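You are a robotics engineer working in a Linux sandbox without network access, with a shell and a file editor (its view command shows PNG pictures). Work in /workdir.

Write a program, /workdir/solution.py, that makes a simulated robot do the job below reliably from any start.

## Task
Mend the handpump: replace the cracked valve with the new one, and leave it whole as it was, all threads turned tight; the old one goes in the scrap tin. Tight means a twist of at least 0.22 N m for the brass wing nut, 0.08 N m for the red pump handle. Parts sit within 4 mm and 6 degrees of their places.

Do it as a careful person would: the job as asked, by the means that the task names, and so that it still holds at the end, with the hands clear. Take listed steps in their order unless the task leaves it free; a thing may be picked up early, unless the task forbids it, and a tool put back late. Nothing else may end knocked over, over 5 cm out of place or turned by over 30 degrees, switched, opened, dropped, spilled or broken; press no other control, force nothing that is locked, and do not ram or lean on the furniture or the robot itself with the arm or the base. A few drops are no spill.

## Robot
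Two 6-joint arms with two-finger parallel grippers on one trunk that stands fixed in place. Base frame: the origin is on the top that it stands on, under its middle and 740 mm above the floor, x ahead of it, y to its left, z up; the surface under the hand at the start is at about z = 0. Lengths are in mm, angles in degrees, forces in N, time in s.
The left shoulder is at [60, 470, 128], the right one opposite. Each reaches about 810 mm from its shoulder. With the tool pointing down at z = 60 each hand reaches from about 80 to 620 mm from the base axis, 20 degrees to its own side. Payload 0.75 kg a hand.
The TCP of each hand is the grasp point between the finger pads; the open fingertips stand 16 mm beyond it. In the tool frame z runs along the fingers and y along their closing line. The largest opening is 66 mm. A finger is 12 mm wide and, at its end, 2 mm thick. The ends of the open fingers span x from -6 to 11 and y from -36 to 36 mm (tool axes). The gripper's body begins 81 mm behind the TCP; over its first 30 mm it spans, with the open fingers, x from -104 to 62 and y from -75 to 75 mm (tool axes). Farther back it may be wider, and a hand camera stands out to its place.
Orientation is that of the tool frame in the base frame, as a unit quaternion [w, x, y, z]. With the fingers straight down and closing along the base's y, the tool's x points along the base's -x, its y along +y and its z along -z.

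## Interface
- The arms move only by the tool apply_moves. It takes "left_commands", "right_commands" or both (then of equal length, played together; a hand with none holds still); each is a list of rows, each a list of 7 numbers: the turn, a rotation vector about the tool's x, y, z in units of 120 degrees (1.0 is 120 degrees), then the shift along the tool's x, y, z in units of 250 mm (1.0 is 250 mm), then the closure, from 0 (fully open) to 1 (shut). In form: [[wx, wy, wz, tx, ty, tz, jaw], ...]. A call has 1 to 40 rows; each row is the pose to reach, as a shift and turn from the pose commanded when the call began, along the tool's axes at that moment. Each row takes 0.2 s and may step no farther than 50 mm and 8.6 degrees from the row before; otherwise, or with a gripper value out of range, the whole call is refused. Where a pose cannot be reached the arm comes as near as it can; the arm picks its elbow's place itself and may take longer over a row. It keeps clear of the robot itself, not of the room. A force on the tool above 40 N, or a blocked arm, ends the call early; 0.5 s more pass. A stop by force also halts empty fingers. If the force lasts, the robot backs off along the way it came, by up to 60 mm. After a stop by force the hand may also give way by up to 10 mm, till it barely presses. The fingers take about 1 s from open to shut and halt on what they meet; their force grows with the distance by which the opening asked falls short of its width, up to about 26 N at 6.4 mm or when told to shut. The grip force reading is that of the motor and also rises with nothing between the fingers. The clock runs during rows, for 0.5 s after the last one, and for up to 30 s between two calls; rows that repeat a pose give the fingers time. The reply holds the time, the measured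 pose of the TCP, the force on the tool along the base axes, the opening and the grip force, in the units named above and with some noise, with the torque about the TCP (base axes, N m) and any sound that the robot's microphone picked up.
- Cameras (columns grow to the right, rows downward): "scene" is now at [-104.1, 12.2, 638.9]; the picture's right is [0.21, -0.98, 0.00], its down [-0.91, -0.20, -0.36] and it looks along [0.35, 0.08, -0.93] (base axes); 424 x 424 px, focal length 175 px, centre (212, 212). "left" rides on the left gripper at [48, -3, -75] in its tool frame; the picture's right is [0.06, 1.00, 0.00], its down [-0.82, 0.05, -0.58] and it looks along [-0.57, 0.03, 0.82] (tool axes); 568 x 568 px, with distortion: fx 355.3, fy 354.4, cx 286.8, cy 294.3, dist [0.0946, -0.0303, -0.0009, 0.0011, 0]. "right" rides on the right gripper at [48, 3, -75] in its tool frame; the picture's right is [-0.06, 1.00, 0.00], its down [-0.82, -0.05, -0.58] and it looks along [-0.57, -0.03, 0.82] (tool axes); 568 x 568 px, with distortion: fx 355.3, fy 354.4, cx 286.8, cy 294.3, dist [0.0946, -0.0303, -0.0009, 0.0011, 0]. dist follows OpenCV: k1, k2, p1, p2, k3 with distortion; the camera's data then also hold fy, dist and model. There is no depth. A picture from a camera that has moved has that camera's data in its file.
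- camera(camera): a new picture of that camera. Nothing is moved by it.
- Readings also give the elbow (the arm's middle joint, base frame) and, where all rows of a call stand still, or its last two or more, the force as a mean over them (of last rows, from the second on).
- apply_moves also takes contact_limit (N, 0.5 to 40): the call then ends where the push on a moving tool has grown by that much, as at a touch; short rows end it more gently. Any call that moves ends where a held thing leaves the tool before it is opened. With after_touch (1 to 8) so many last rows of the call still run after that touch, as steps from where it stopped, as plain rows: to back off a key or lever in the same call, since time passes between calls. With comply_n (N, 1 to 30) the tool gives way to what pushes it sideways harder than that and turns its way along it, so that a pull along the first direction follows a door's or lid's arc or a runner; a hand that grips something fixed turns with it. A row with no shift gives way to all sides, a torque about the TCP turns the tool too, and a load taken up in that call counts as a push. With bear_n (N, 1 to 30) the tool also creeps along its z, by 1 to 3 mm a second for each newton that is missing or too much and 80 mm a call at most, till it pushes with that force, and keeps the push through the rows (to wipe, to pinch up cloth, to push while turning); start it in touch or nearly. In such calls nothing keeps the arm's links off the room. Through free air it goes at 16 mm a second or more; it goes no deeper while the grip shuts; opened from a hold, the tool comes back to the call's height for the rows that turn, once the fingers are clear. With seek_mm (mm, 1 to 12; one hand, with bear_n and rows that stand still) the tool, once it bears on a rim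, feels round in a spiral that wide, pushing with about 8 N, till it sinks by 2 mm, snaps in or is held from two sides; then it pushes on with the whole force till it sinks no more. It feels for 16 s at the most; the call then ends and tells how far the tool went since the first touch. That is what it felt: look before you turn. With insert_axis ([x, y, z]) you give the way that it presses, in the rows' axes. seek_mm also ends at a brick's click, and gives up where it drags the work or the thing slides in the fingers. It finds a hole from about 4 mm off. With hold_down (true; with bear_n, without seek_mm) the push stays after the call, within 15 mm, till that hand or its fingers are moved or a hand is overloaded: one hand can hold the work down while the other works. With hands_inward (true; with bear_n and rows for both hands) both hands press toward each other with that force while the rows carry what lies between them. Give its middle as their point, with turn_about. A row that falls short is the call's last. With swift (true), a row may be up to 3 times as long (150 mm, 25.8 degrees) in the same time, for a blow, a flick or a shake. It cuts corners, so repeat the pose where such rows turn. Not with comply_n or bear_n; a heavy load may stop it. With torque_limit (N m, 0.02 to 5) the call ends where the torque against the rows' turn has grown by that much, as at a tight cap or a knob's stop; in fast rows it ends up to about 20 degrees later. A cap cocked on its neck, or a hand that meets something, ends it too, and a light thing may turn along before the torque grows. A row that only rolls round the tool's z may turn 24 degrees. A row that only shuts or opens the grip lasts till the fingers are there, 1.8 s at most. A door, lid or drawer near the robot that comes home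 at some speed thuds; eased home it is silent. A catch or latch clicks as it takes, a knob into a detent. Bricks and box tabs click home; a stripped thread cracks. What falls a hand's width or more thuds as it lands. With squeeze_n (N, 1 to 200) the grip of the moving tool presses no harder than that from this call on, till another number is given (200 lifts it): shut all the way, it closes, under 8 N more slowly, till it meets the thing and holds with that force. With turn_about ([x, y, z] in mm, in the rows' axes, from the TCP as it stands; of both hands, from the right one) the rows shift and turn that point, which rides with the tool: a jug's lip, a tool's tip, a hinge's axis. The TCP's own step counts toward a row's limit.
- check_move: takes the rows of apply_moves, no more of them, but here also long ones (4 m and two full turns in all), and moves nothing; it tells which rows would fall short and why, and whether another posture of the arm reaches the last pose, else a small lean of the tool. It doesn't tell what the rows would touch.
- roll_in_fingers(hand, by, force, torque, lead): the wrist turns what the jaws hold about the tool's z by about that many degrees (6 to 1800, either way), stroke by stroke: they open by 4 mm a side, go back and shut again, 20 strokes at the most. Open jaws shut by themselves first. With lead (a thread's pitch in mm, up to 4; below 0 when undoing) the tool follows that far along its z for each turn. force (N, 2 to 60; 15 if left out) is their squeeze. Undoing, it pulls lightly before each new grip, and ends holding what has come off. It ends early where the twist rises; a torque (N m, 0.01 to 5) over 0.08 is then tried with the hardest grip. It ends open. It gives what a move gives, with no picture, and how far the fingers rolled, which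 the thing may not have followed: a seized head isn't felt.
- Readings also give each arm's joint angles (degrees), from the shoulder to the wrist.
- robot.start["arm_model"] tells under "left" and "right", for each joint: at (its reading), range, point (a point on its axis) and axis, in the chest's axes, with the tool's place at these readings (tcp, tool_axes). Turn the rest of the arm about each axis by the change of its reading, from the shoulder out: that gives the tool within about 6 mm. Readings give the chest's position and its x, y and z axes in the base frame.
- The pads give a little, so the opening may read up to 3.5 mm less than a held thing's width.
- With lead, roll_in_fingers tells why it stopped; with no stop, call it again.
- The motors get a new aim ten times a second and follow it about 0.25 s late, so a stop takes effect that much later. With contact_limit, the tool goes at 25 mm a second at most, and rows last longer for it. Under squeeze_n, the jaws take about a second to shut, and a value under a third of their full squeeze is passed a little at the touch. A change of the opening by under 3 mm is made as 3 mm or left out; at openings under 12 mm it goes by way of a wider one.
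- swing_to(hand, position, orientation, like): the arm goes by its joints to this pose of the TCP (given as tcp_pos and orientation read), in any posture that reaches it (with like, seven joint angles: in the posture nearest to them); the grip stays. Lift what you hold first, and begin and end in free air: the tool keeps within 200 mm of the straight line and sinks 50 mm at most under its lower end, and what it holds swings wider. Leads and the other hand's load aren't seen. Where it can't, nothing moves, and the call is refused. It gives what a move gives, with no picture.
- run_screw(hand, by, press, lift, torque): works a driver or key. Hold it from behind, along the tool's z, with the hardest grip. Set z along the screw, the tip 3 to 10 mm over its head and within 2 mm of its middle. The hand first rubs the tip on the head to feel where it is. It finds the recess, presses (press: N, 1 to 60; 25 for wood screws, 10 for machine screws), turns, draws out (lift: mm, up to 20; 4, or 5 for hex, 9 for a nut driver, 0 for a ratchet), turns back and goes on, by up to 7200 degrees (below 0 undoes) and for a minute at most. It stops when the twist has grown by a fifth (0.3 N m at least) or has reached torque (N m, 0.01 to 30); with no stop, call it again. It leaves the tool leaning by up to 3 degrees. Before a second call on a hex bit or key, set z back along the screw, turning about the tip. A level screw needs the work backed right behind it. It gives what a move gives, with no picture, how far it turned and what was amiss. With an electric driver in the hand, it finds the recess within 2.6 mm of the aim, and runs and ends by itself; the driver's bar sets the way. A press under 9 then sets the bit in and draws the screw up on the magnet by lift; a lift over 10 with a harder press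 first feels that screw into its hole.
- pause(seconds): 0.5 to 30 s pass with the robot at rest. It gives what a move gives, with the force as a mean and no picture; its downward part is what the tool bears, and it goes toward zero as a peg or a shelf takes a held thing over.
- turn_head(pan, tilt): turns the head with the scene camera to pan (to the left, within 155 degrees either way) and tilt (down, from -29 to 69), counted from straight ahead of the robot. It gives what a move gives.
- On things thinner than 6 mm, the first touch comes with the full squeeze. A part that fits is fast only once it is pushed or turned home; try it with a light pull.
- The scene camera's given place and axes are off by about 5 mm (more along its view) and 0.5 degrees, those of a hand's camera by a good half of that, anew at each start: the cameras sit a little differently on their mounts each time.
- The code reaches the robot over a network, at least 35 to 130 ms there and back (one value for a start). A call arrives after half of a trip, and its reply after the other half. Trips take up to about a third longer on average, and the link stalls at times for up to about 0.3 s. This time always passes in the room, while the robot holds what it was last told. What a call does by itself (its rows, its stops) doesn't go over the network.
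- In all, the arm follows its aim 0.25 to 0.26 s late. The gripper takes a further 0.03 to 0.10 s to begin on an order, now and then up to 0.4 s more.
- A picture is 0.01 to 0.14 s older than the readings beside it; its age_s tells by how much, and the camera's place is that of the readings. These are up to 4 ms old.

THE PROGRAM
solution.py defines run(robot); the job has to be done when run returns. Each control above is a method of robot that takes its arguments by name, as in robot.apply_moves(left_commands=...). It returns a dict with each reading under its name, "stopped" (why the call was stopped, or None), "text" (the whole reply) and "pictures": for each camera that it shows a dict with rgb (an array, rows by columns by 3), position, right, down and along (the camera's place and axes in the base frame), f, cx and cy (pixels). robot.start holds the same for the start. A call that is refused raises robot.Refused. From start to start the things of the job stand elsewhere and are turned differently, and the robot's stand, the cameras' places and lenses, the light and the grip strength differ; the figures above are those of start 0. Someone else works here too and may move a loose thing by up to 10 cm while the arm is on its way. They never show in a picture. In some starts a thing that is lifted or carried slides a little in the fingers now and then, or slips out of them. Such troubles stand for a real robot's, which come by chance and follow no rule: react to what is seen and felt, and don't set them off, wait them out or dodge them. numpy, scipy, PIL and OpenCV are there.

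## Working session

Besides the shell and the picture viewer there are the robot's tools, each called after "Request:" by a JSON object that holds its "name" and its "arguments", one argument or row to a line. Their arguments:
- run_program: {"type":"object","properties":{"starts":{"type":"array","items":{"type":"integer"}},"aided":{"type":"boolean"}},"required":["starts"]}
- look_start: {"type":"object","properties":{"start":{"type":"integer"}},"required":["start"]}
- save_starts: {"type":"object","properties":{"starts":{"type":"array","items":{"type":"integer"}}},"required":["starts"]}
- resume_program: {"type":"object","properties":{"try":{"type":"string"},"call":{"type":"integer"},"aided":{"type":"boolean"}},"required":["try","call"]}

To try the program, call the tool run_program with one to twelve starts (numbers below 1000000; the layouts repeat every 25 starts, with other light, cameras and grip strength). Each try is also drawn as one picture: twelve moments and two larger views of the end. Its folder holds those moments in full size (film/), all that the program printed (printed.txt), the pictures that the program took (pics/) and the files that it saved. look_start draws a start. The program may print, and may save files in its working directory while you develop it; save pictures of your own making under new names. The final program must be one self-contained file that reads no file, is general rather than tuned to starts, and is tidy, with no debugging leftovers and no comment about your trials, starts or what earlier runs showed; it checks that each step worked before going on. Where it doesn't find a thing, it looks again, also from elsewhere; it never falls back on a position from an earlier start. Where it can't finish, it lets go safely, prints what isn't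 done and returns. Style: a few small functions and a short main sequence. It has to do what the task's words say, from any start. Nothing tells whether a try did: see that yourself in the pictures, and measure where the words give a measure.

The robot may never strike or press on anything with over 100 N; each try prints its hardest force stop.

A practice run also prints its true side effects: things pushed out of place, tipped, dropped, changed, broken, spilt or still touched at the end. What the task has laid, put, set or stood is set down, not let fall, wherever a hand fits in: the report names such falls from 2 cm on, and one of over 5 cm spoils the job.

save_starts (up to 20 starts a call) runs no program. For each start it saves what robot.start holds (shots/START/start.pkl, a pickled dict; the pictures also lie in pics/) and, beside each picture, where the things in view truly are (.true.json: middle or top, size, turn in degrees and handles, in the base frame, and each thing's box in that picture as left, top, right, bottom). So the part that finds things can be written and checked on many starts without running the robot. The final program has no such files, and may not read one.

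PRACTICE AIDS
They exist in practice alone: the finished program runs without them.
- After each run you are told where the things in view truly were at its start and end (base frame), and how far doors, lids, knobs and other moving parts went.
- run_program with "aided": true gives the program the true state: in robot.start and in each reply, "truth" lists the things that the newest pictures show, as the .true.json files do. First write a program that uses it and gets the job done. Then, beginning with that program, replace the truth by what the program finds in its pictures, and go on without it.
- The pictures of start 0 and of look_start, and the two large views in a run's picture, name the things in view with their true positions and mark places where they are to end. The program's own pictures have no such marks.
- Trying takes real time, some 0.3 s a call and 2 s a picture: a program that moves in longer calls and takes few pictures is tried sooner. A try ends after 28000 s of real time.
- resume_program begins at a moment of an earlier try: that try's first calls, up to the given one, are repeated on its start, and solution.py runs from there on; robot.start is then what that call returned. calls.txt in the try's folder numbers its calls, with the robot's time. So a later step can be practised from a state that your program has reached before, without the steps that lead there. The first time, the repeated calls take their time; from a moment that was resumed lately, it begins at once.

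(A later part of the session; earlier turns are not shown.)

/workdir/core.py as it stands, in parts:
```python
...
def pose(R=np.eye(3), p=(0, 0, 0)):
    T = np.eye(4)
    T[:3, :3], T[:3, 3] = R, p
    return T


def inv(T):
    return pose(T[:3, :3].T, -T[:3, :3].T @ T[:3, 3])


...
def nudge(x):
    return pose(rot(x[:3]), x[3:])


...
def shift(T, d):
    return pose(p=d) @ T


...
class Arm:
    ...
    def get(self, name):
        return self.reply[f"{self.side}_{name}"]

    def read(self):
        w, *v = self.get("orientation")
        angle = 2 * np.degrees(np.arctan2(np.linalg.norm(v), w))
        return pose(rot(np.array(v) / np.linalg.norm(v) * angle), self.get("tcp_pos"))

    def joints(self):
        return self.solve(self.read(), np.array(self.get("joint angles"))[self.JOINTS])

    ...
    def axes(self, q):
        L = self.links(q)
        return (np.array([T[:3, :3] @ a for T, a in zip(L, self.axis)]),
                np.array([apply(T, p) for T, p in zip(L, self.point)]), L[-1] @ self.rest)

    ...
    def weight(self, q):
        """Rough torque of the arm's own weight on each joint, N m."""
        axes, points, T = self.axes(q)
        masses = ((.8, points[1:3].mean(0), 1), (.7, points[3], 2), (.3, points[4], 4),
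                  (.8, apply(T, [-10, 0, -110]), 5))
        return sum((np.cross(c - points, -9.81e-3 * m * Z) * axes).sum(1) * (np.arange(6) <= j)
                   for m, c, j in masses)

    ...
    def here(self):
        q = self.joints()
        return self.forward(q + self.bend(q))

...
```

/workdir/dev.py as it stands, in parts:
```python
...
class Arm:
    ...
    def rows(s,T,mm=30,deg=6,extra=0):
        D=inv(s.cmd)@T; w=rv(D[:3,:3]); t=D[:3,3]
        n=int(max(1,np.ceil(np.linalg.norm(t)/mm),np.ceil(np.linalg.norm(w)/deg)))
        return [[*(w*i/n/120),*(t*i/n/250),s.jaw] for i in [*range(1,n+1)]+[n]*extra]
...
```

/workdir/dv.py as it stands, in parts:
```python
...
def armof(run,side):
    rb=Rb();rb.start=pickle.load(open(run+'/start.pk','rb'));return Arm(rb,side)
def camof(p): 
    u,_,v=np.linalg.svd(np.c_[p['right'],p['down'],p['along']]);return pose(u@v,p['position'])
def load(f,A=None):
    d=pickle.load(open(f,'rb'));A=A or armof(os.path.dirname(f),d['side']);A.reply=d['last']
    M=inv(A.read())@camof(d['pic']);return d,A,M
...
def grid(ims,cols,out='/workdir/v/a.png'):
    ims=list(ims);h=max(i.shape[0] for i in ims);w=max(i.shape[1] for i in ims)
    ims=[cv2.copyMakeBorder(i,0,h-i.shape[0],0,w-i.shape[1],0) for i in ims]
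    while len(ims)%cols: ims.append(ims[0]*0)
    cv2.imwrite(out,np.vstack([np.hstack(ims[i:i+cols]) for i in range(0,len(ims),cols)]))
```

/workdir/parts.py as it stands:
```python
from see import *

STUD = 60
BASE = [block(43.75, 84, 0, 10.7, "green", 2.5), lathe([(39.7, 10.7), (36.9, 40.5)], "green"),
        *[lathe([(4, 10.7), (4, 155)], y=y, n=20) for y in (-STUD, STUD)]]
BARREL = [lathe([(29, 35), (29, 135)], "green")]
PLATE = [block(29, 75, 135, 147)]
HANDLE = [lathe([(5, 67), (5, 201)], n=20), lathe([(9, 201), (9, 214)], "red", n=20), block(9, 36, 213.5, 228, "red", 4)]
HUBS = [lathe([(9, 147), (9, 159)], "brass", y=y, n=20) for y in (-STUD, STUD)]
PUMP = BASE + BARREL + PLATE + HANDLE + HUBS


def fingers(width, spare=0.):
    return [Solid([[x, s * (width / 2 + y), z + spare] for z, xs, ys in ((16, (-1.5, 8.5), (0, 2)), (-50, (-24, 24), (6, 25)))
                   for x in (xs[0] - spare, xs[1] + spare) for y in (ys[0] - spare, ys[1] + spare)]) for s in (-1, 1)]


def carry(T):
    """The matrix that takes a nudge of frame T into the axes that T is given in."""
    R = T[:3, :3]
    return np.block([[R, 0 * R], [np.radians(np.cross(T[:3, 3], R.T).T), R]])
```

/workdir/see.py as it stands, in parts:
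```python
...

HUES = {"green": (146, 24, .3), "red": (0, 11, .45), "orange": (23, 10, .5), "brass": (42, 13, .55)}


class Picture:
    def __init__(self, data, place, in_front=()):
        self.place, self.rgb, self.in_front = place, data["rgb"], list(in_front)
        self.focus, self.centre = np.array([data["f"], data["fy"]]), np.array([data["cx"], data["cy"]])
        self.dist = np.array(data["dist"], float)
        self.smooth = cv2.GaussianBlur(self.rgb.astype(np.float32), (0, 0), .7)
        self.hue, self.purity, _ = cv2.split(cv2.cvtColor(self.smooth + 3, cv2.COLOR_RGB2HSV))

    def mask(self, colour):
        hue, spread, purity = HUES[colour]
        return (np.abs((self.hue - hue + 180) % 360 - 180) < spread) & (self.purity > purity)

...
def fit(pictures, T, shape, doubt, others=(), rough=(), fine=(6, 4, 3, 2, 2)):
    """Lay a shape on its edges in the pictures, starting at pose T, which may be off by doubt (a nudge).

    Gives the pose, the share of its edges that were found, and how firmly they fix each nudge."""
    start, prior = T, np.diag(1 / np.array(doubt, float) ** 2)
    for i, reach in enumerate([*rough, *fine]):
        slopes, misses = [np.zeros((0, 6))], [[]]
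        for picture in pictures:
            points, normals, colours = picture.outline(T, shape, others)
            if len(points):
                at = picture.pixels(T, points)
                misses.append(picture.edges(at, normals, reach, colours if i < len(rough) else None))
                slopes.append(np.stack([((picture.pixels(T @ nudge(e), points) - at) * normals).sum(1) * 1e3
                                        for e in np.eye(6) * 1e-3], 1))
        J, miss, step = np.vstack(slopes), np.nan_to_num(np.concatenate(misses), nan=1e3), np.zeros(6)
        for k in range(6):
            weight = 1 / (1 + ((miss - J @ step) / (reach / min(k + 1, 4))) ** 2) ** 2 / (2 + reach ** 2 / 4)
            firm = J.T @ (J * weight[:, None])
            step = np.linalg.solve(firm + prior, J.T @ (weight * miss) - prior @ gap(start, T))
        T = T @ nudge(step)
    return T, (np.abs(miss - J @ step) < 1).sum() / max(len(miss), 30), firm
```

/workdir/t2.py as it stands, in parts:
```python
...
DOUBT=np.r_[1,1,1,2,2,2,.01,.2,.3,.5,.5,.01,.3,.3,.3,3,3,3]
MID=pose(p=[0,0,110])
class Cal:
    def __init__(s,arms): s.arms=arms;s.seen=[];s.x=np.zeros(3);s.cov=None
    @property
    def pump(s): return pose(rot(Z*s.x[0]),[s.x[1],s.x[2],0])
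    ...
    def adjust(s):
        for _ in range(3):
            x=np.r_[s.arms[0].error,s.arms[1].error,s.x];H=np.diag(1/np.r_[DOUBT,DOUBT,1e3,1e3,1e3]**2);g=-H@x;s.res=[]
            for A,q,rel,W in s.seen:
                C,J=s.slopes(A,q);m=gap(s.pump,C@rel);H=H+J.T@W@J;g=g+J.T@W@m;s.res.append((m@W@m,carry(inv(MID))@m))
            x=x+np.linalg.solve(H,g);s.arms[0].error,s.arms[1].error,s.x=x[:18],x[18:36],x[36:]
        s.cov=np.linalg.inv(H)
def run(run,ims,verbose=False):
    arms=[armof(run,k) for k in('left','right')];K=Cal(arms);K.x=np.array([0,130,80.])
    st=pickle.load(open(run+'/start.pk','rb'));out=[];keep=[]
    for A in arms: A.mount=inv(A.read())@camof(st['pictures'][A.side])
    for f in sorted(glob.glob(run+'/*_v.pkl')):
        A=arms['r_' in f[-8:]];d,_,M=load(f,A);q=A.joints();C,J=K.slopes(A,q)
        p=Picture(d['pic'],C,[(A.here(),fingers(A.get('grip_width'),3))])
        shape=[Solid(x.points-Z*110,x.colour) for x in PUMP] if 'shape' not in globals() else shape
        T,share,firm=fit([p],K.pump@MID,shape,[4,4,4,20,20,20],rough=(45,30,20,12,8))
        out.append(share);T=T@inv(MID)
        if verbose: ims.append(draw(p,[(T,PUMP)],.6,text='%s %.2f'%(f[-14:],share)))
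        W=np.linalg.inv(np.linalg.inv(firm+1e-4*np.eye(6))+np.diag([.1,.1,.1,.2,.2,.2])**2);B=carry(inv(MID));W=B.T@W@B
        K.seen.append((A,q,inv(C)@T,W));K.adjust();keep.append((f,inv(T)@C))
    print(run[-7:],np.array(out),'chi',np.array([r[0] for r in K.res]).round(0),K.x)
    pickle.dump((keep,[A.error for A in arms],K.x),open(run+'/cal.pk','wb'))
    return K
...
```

View /workdir/v/a.png

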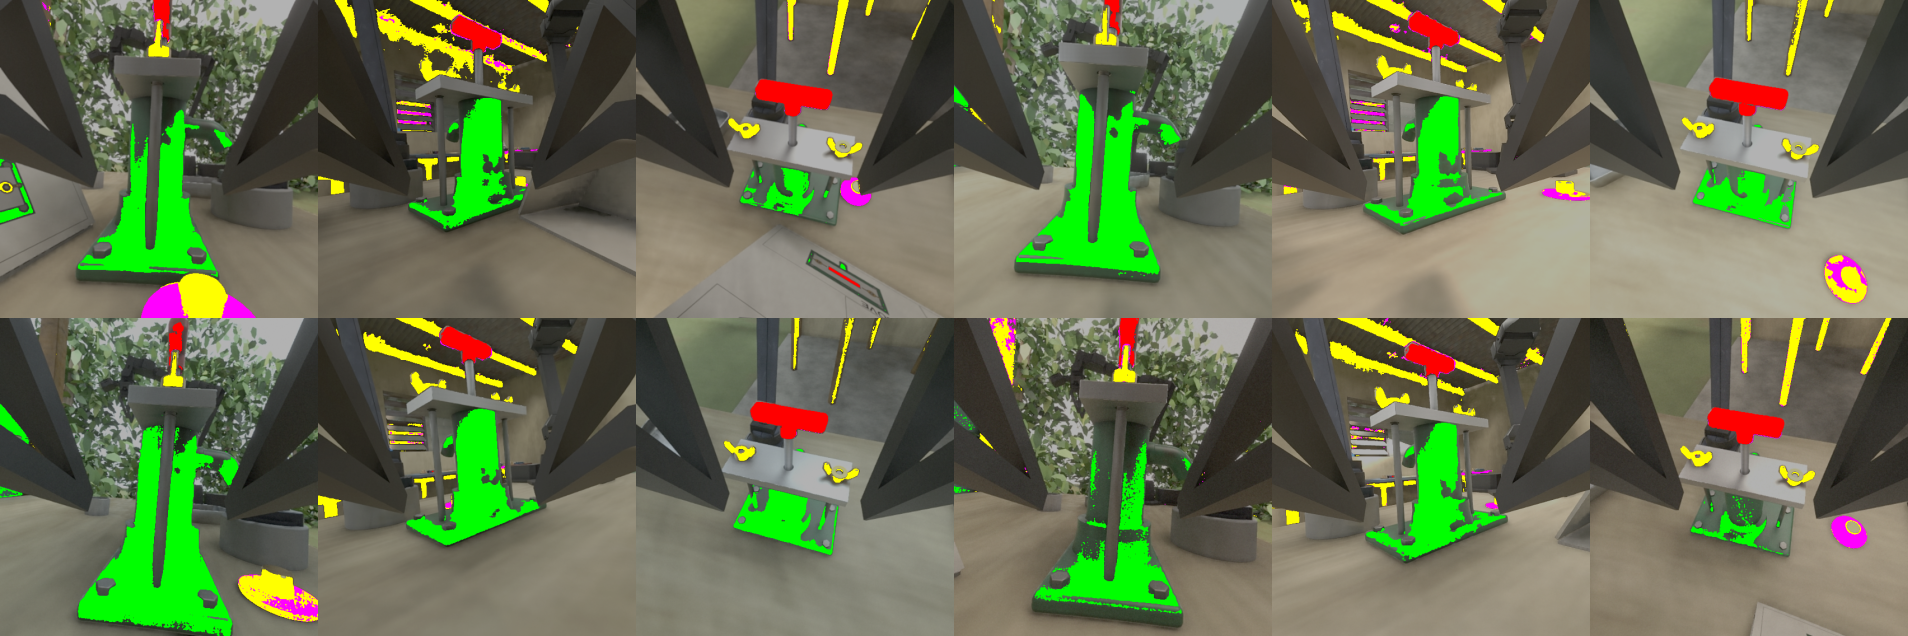

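```bash
cd /workdir && python3 - <<'E'
s=open('see.py').read()
s=s.replace('''HUES = {"green": (146, 24, .3), "red": (0, 11, .45), "orange": (23, 10, .5), "brass": (42, 13, .55)}
''','''HUES = {"green": (135, 42, .2), "red": (0, 12, .45), "brass": (34, 21, .5), "wood": (39, 14, .15)}
WOOD = np.array([1.12, 1.01, .8])


def balance(rgb):
    """Channel gains that give the wooden top, which fills much of this picture, its own colour."""
    hue, purity, value = cv2.split(cv2.cvtColor(rgb.astype(np.float32), cv2.COLOR_RGB2HSV))
    wood = rgb[(hue > 15) & (hue < 75) & (purity > .1) & (purity < .45) & (value > np.median(value))]
    return (WOOD / np.median(wood / wood.mean(1, keepdims=True), 0)).astype(np.float32)
''')
s=s.replace("def __init__(self, data, place, in_front=()):","def __init__(self, data, place, in_front=(), gains=1):")
s=s.replace("self.rgb.astype(np.float32), (0, 0), .7)","self.rgb.astype(np.float32) * gains, (0, 0), .7)")
s=s.replace("start, prior = T, np.diag(1 / np.array(doubt, float) ** 2)","start, prior = T, np.linalg.inv(doubt if np.ndim(doubt) == 2 else np.diag(np.square(doubt)))")
open('see.py','w').write(s)
s=open('t2.py').read()
s=s.replace("p=Picture(d['pic'],C,[(A.here(),fingers(A.get('grip_width'),3))])","""if not hasattr(A,'gains'): A.gains=balance(d['pic']['rgb'])
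        p=Picture(d['pic'],C,[(A.here(),fingers(A.get('grip_width'),3))],A.gains)""")
s=s.replace("T,share,firm=fit([p],K.pump@MID,shape,[4,4,4,20,20,20],rough=(45,30,20,12,8))","""B=carry(inv(MID))@J;cov=B@K.cov@B.T+np.diag([.3,.3,.3,1,1,1])**2
        T,share,firm=max((fit([p],K.pump@MID,shape,cov,rough=r) for r in ((),(45,30,20,12,8))),key=lambda r:r[1])""")
s=s.replace("s.cov=None","s.cov=np.diag(np.r_[DOUBT,DOUBT,10,30,30]**2)")
s=s.replace("K.seen.append((A,q,inv(C)@T,W));K.adjust();keep","K.seen.append((A,q,inv(C)@T,W*(share>.65)));K.adjust();keep")
s=s.replace("[A.error for A in arms],K.x)","[A.error for A in arms],K.x,[A.gains for A in arms])")
open('t2.py','w').write(s)
E
python3 t2.py
cat > t3.py <<'E'
from dv import *
ims=[]
for s in (10,12,13,21):
  G=pickle.load(open(f'runs/017_start{s}/cal.pk','rb'))[3];print(G)
  for f in ('003l_v','014r_v','006l_v'):
    d,A,M=load(f'runs/017_start{s}/{f}.pkl');p=Picture(d['pic'],M,gains=G['r' in f])
    im=(255*(p.smooth[:,:,::-1].clip(0,255)/255.)**.6*.7).astype(np.uint8)
    for c,v in (('wood',(255,100,100)),('green',(0,255,0)),('red',(0,0,255)),('brass',(0,255,255))): im[p.mask(c)]=v
    ims.append(cv2.resize(im[::-1,::-1],None,fx=.56,fy=.56,interpolation=cv2.INTER_AREA))
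grid(ims,6)
E
python3 t3.py
```

```text
_start1 [0.92 0.81 0.78 0.82 0.84 0.86 0.88 0.87 0.74 0.77 0.8  0.83 0.84] chi [ 5. 10.  1. 10.  4.  8.  9. 19.  7.  7. 13. 33.  3.] [ -0.47 133.56  80.56]
start10 [0.88 0.76 0.71 0.8  0.79 0.85 0.83 0.89 0.8  0.8  0.79 0.88 0.87] chi [ 3.  4.  2.  2.  2.  5.  4. 10.  5.  3.  3. 21.  2.] [ -0.18 131.06  78.91]
start12 [0.9  0.78 0.73 0.85 0.82 0.85 0.82 0.92 0.8  0.81 0.85 0.9  0.84] chi [1. 3. 2. 6. 5. 3. 3. 1. 1. 2. 2. 3. 1.] [  0.16 131.4   80.69]
start13 [0.87 0.81 0.75 0.8  0.82 0.85 0.84 0.9  0.77 0.8  0.81 0.85 0.87] chi [ 1. 11.  9.  4.  4.  2.  2.  3.  1.  1.  1.  4.  2.] [  0.14 126.5   77.03]
start17 [0.91 0.83 0.77 0.85 0.86 0.85 0.87 0.88 0.8  0.81 0.84 0.83 0.86] chi [5. 5. 1. 3. 7. 5. 1. 3. 1. 2. 2. 1. 5.] [ -0.08 125.69  77.84]
_start2 [0.91 0.82 0.76 0.83 0.83 0.86 0.83 0.9  0.81 0.78 0.83 0.87 0.86] chi [2. 4. 2. 5. 2. 4. 9. 3. 4. 3. 3. 4. 4.] [ -0.5  131.5   80.56]
start21 [0.9  0.82 0.77 0.82 0.83 0.88 0.87 0.91 0.79 0.8  0.86 0.89 0.87] chi [ 6.  3.  5.  1. 11.  3.  6.  1.  1.  2.  2.  4.  2.] [ -0.04 126.03  77.97]
start23 [0.89 0.81 0.76 0.84 0.85 0.86 0.86 0.89 0.76 0.79 0.84 0.88 0.84] chi [ 3. 12.  5.  6.  7.  5.  4.  1.  1.  2.  1.  1.  3.] [  0.23 125.42  84.38]
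_start3 [0.93 0.81 0.79 0.83 0.85 0.87 0.85 0.9  0.79 0.87 0.84 0.9  0.82] chi [ 2. 15.  1. 15.  5.  4. 13.  1.  4.  3.  3.  3. 11.] [ -0.09 136.22  82.61]
_start4 [0.9  0.75 0.7  0.81 0.82 0.83 0.82 0.92 0.85 0.85 0.86 0.9  0.86] chi [3. 3. 1. 3. 2. 2. 2. 2. 1. 3. 1. 6. 3.] [  0.7  137.9   79.75]
_start5 [0.89 0.78 0.76 0.82 0.82 0.83 0.79 0.9  0.79 0.76 0.84 0.85 0.82] chi [ 3. 10.  5.  6.  5.  3.  3.  7.  1.  1.  2. 11.  1.] [ -0.1  131.22  78.68]
_start9 [0.88 0.83 0.77 0.81 0.82 0.84 0.75 0.89 0.82 0.81 0.85 0.85 0.77] chi [1. 3. 2. 2. 4. 8. 6. 3. 3. 4. 3. 6. 4.] [ -0.29 128.73  79.45]
29.24615740776062
[ 0.17  0.31 -0.18 -0.79  0.18 -0.23  0.   -0.01  0.    0.01  0.11  0.   -0.11  0.03  0.01 -0.29  0.28 -0.68]
[0.74 0.43 0.51 2.26 1.27 1.78 0.   0.02 0.07 0.27 0.26 0.   0.16 0.18 0.14 1.86 1.37 3.05]
[[-0.02  0.07 -0.04 -0.04  0.16  0.11]
 [-0.18  0.14 -0.07  0.01  0.28  0.  ]
 [-0.18 -0.01 -0.01 -0.04  0.04  0.05]
 [-0.1   0.04 -0.01  0.14  0.11  0.27]
 [ 0.09 -0.11  0.01  0.09  0.04  0.03]
 [-0.03 -0.03 -0.03 -0.38 -0.11 -0.43]
 [-0.08 -0.16  0.06  0.01  0.05 -0.11]
 [ 0.   -0.05 -0.   -0.01  0.07 -0.47]
 [ 0.    0.01  0.01  0.   -0.29  0.04]
 [-0.06  0.   -0.01  0.09  0.07  0.07]
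 [ 0.05  0.07 -0.03 -0.05 -0.08 -0.11]
 [ 0.16  0.09 -0.01 -0.11  0.18  0.23]
 [-0.01 -0.03  0.03 -0.01 -0.05 -0.03]]
[0.09 0.1  0.07 0.19 0.18 0.2 ]
[array([0.99, 0.98, 0.96], dtype=float32), array([0.97, 0.97, 0.99], dtype=float32)]
[array([1.02, 0.96, 0.95], dtype=float32), array([0.98, 0.98, 0.98], dtype=float32)]
[array([1.06, 0.95, 0.91], dtype=float32), array([0.99, 0.96, 0.97], dtype=float32)]
[array([0.96, 0.98, 1.01], dtype=float32), array([0.97, 0.97, 0.99], dtype=float32)]
```

View /workdir/v/a.png

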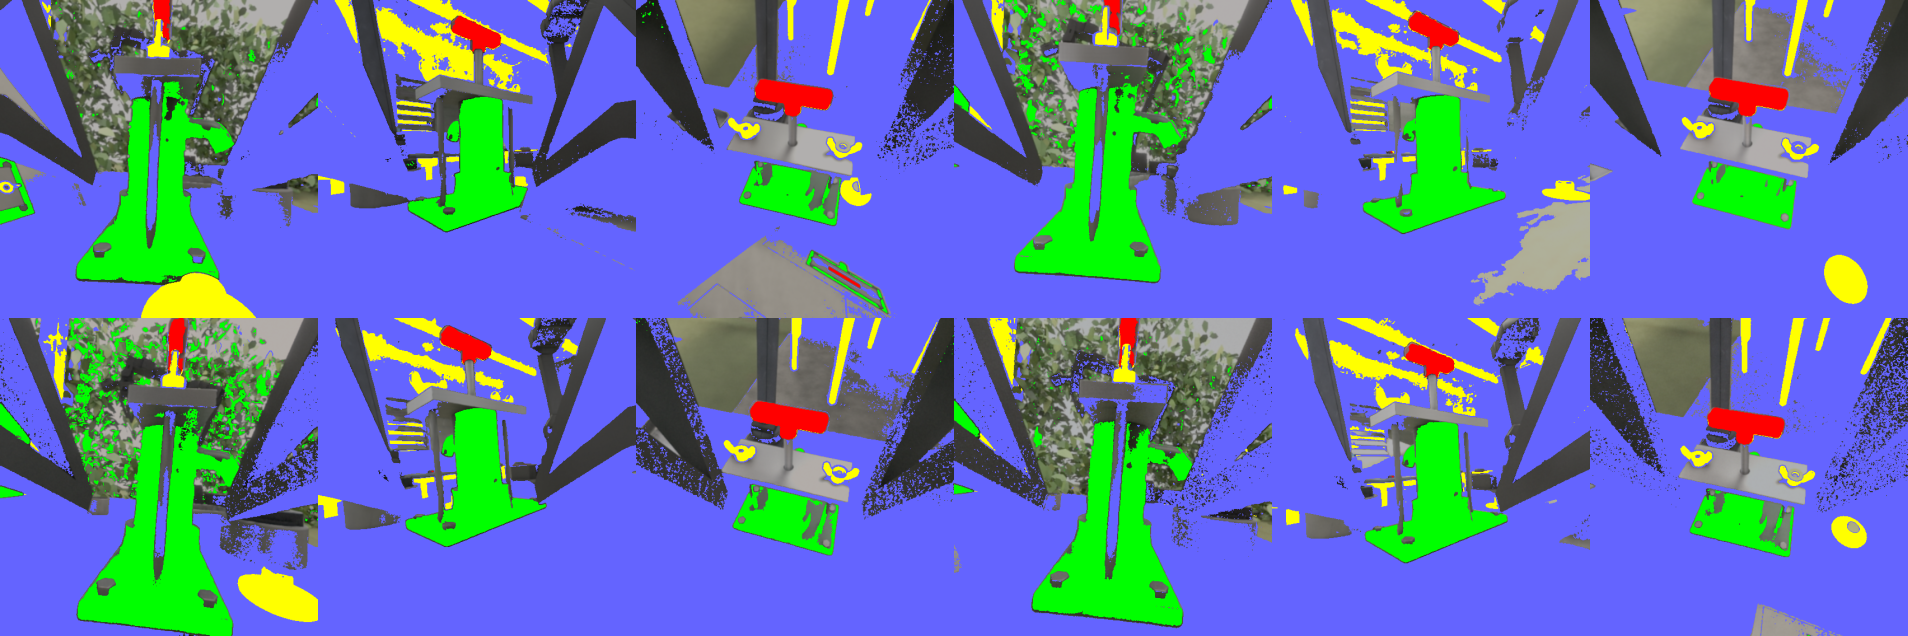

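```bash
cd /workdir && cat > t4.py <<'E'
from dv import *
from parts import *
MID=pose(p=[0,0,110]);PU=pose(p=[130,80,0])
D=[]
for r in sorted(glob.glob('runs/017_start*')):
    keep=pickle.load(open(r+'/cal.pk','rb'))[0];st=pickle.load(open(r+'/start.pk','rb'))
    for side in('left','right'):
        A=armof(r,side);M0=inv(A.read())@camof(st['pictures'][side]);rows=[];Ms=[]
        for f,C in keep:
            if side[0]+'_v' not in f: continue
            d,_,M=load(f,A);rows.append((A.joints(),A.read()@M,PU@C));Ms.append(gap(M0,M))
        D.append((r,A,M0,rows,np.array(Ms)))
print('mount scatter',np.mean([d[4].std(0) for d in D],0),'start off',np.std([d[4].mean(0) for d in D],0))
def solve(A,M0,rows,sig,usepic):
    x=np.zeros(len(sig))
    for it in range(4):
        H=np.diag(1/sig**2);g=-H@x;R=[]
        for q,Cg,Ct in rows:
            if usepic: q=A.solve(Cg@inv(M0),q)
            w=A.weight(q);axes,points,T=A.axes(q+x[:6]+x[6:12]*w)
            u=points[2]-points[1];u/=np.linalg.norm(u);v=axes[3]
            T=nudge(x[18:24])@shift(T,u*x[24]+v*x[25]+T[:3,2]*x[26]);C=T@M0@nudge(x[12:18])
            F=PU@MID;tw=carry(inv(F))@np.c_[axes,np.radians(np.cross(points,axes))].T
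            J=np.c_[tw,tw*w,carry(inv(F)@C),carry(inv(F)),np.r_[np.zeros((3,3)),np.c_[u,v,T[:3,2]]]]
            m=gap(F,Ct@inv(C)@F);W=np.diag(1/np.array([.12,.12,.12,.25,.25,.25])**2);H+=J.T@W@J;g+=J.T@W@m;R.append(m)
        x=x+np.linalg.solve(H,g)
    R=np.array(R);return x,R,(R**2*np.diag(W)).sum()+(x**2/sig**2).sum()+np.linalg.slogdet(H)[1]+2*np.log(sig).sum()
e=1e-3
base=[1,.5,.6,2.3,1.5,2,e,.05,.1,.3,.3,e,.25,.25,.25,2.2,2.2,2.5]
for name,ex,up in (('plain',[e]*9,0),('base xy',[e,e,e,4,4,e,e,e,e],0),('base xyz',[e,e,e,4,4,4,e,e,e],0),('xyz pic',[e,e,e,4,4,4,e,e,e],1),('xyz+tilt',[.5,.5,e,4,4,4,e,e,e],0),('xyz+links',[e,e,e,4,4,4,2,2,e],0),('links',[e]*6+[3,3,e],0)):
    out=[solve(A,M0,rows,np.array(base+ex),up) for _,A,M0,rows,_ in D];X_=np.array([o[0] for o in out])
    print(name,'evid %.1f'%np.mean([o[2] for o in out]),np.vstack([o[1] for o in out]).std(0));print('   mean',X_.mean(0)[np.array(base+ex)>e]);print('   std ',X_.std(0)[np.array(base+ex)>e])
    if name=='base xyz': print(X_[:10,[0,21,22,23]]);pickle.dump([(d[0],d[1].side,d[2],o[0]) for d,o in zip(D,out)],open('v/mounts.pk','wb'))
E
python3 t4.py
```

```text
mount scatter [0.08 0.08 0.07 0.32 0.31 0.3 ] start off [0.09 0.07 0.09 0.82 0.58 0.59]
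plain evid 167.3 [0.18 0.18 0.13 0.37 0.39 0.33]
   mean [ 0.21  0.31 -0.12 -0.77  0.21 -0.2  -0.01 -0.01  0.05  0.11 -0.08  0.03  0.02 -0.48  0.3  -0.69]
   std  [1.05 0.52 0.5  2.3  1.26 1.86 0.04 0.07 0.2  0.35 0.17 0.21 0.16 1.94 1.39 3.2 ]
base xy evid 123.7 [0.11 0.11 0.07 0.22 0.2  0.28]
   mean [ 0.15  0.19 -0.02 -0.75  0.2  -0.26 -0.   -0.01  0.08  0.08 -0.08  0.02  0.01 -0.2   0.33 -0.79 -0.1   0.11]
   std  [0.68 0.21 0.3  2.24 1.26 1.78 0.01 0.06 0.19 0.22 0.15 0.15 0.12 1.68 1.3  2.99 4.14 2.17]
base xyz evid 123.6 [0.1  0.11 0.07 0.2  0.2  0.27]
   mean [ 0.15  0.23 -0.08 -0.76  0.13 -0.27 -0.    0.01  0.13  0.09 -0.12  0.01 -0.   -0.15 -0.21 -0.43 -0.25  0.18  1.09]
   std  [0.69 0.19 0.27 2.24 1.26 1.78 0.01 0.05 0.18 0.22 0.16 0.15 0.12 1.68 1.42 3.13 4.1  2.19 1.13]
[[ 0.67 -6.39 -2.47  1.68]
 [ 0.44  3.03  1.58  0.51]
 [-0.26 -1.75  0.07  0.79]
 [ 0.55  1.41  2.14 -0.77]
 [ 0.14 -0.22 -1.09  2.32]
 [ 0.56 -1.9   0.6  -0.44]
 [-0.74  4.26  2.98  2.33]
 [ 0.81  0.68  2.34  1.2 ]
 [-1.31  2.93  3.06  2.86]
 [ 0.2   1.65 -0.69  1.56]]
xyz pic evid 123.2 [0.09 0.11 0.09 0.19 0.19 0.26]
   mean [ 0.11  0.21  0.06 -0.81  0.07 -0.3  -0.   -0.02  0.07  0.03 -0.13  0.04  0.03 -0.43 -0.26 -0.14 -0.91  0.03  1.36]
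   std  [0.66 0.17 0.26 2.22 1.28 1.81 0.02 0.05 0.11 0.17 0.21 0.16 0.12 1.48 1.34 2.99 4.04 2.08 1.19]
xyz+tilt evid 120.1 [0.08 0.08 0.06 0.17 0.18 0.23]
   mean [ 0.18  0.12 -0.1  -0.78  0.16 -0.24 -0.01 -0.    0.03  0.11 -0.19  0.01  0.01 -0.28 -0.57 -0.43  0.06  0.03 -0.33  0.36 -0.26]
   std  [0.71 0.27 0.27 2.23 1.24 1.76 0.01 0.04 0.17 0.19 0.11 0.15 0.11 1.68 1.51 3.14 0.28 0.25 3.99 1.81 1.53]
xyz+links evid 122.0 [0.08 0.11 0.07 0.18 0.18 0.21]
   mean [ 0.16  0.11 -0.08 -0.77  0.14 -0.27  0.01  0.02  0.1   0.1  -0.11 -0.01 -0.01 -0.09 -0.11 -0.34 -0.19 -0.27  1.16 -0.21  0.68]
   std  [0.69 0.2  0.22 2.25 1.25 1.78 0.03 0.06 0.19 0.23 0.17 0.16 0.12 1.65 1.44 2.88 4.12 1.99 1.33 1.08 0.93]
links evid 140.9 [0.13 0.13 0.1  0.26 0.3  0.3 ]
   mean [ 0.17  0.03  0.01 -0.76  0.22 -0.24  0.01 -0.    0.04  0.1  -0.06  0.03  0.02 -0.36  0.43 -0.35  0.22  0.37]
   std  [0.93 0.35 0.32 2.26 1.27 1.8  0.04 0.07 0.26 0.31 0.16 0.22 0.16 1.94 1.4  3.73 1.81 1.79]
```

```bash
cd /workdir
cut -c1-170 runs/015_start0/printed.txt | sed -n 2,27p
```

```text
0 hub 66 1 17.1 16.8 [167.51 167.08 167.06] [0.4, 3.0, 2.3] [2.9, -14.4, -8.7] ([130.0, 140.0, 161.0], -90.0, 0, [149.0, 172.0]) []
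1 tip 0 1 38.8 38.8 [171.22 171.54 171.51] [1.7, -1.9, 3.9] [2.3, -15.3, -4.9] ([130.0, 140.0, 161.0], -1.0, 0, [150.0, 173.0]) []
2 hub -1 0 16.8 16.8 [167.87 168.45 168.43] [1.4, -3.2, 1.8] [3.1, -16.7, -7.0] ([130.0, 140.0, 161.0], 89.0, 0, [150.0, 173.0]) []
3 tip -1 0 38.8 38.8 [173.93 173.82 173.89] [0.7, -0.2, 6.5] [3.5, -14.3, 1.2] ([130.0, 140.0, 162.0], 179.0, 0, [150.0, 173.0]) []
4 hub -1 0 16.8 16.8 [168.37 168.54 168.54] [1.2, 1.5, 5.2] [2.2, -13.3, -6.4] ([130.0, 140.0, 162.0], -92.0, 0, [150.0, 173.0]) []
5 tip -2 0 38.8 38.8 [172.58 173.03 173.11] [0.9, 1.4, 6.5] [1.8, -12.9, 0.2] ([130.0, 140.0, 162.0], -2.0, 0, [151.0, 174.0]) []
6 hub -2 0 16.8 16.8 [169.05 169.19 169.17] [0.5, 2.2, 4.3] [3.0, -16.5, -8.2] ([130.0, 140.0, 163.0], 88.0, 0, [151.0, 174.0]) []
7 tip -2 0 38.8 38.8 [173.51 174.04 174.12] [1.6, -1.3, 3.7] [3.3, -14.8, -5.9] ([130.0, 140.0, 163.0], 177.0, 0, [151.0, 174.0]) []
8 hub -3 0 16.8 16.8 [169.53 169.85 169.72] [1.5, 1.2, 4.6] [3.4, -12.3, -0.4] ([130.0, 140.0, 163.0], -93.0, 0, [152.0, 175.0]) []
9 tip -3 0 38.8 38.8 [174.68 174.77 174.76] [1.5, -0.6, 5.0] [2.9, -14.8, -4.8] ([130.0, 140.0, 163.0], -3.0, 0, [152.0, 175.0]) []
10 hub -3 0 16.8 16.8 [169.12 169.52 169.5 ] [2.2, 0.4, 3.5] [2.6, -14.7, -5.9] ([130.0, 140.0, 164.0], 87.0, 0, [152.0, 175.0]) []
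11 tip -4 0 38.8 38.8 [174.65 175.02 175.11] [0.3, 2.5, 6.5] [2.9, -14.9, -5.3] ([130.0, 140.0, 164.0], 176.0, 0, [153.0, 176.0]) []
12 hub -4 0 16.8 16.8 [170.7  171.4  171.47] [2.3, -3.7, 3.1] [3.5, -16.7, -5.3] ([130.0, 140.0, 164.0], -94.0, 0, [153.0, 176.0]) []
13 tip -4 0 38.8 38.8 [175.45 176.13 176.22] [2.6, -1.2, 3.6] [2.3, -13.4, -5.5] ([130.0, 140.0, 165.0], -4.0, 0, [153.0, 176.0]) []
14 hub -4 0 16.8 16.8 [172.02 172.51 172.5 ] [1.3, 0.3, 5.1] [2.1, -16.4, -4.6] ([130.0, 140.0, 165.0], 85.0, 0, [153.0, 176.0]) []
15 tip -5 0 38.8 38.8 [175.73 176.17 176.16] [1.1, 3.1, 6.6] [2.8, -12.0, -4.9] ([130.0, 140.0, 165.0], 175.0, 0, [154.0, 177.0]) []
16 hub -5 0 16.8 16.8 [172.8  173.24 173.23] [1.1, 2.6, 5.9] [2.4, -12.9, -1.1] ([130.0, 140.0, 165.0], -96.0, 0, [154.0, 177.0]) []
17 tip -6 0 38.8 38.8 [175.81 176.18 176.08] [0.2, -0.4, 3.9] [2.3, -8.5, -1.4] ([130.0, 140.0, 166.0], -6.0, 0, [154.0, 177.0]) []
18 hub -7 0 16.8 16.8 [171.33 171.76 171.95] [0.6, 1.4, 5.8] [1.7, -8.9, -3.2] ([130.0, 140.0, 166.0], 84.0, 0, [154.0, 177.0]) []
19 tip -6 0 38.8 38.8 [175.89 176.27 176.47] [1.4, -1.6, 3.0] [2.6, -9.9, -2.2] ([130.0, 141.0, 166.0], 173.0, 1, [154.0, 178.0]) []
20 hub -8 0 16.8 16.8 [171.71 171.99 172.08] [2.1, 5.1, 5.3] [1.8, -7.8, -2.6] ([130.0, 140.0, 166.0], -98.0, 0, [154.0, 177.0]) []
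21 tip -8 3 38.8 38.8 [175.53 178.27 178.88] [1.8, -8.5, -0.7] [0.8, -0.3, -0.7] ([128.0, 144.0, 168.0], -8.0, 7, [155.0, 181.0]) []
22 tip 0 2 7.3 7.3 [168.52 168.3  168.28] [1.1, -2.3, 2.7] [2.9, -22.6, -13.0] ([130.0, 20.0, 158.0], -90.0, 0, [147.0, 170.0]) []
23 tip 0 0 7.3 7.3 [169.11 169.29 169.26] [1.8, -3.7, 3.6] [5.0, -28.8, -15.2] ([130.0, 20.0, 158.0], -90.0, 0, [147.0, 170.0]) []
24 tip 0 0 7.3 7.3 [169.31 169.39 169.37] [1.4, -2.1, 4.6] [2.6, -25.1, -13.0] ([130.0, 20.0, 158.0], -90.0, 0, [147.0, 170.0]) []
25 tip 0 0 7.3 7.3 [169.31 169.11 169.08] [0.6, -2.8, 3.8] [3.9, -21.4, -11.0] ([130.0, 20.0, 158.0], -90.0, 0, [147.0, 170.0]) []
```

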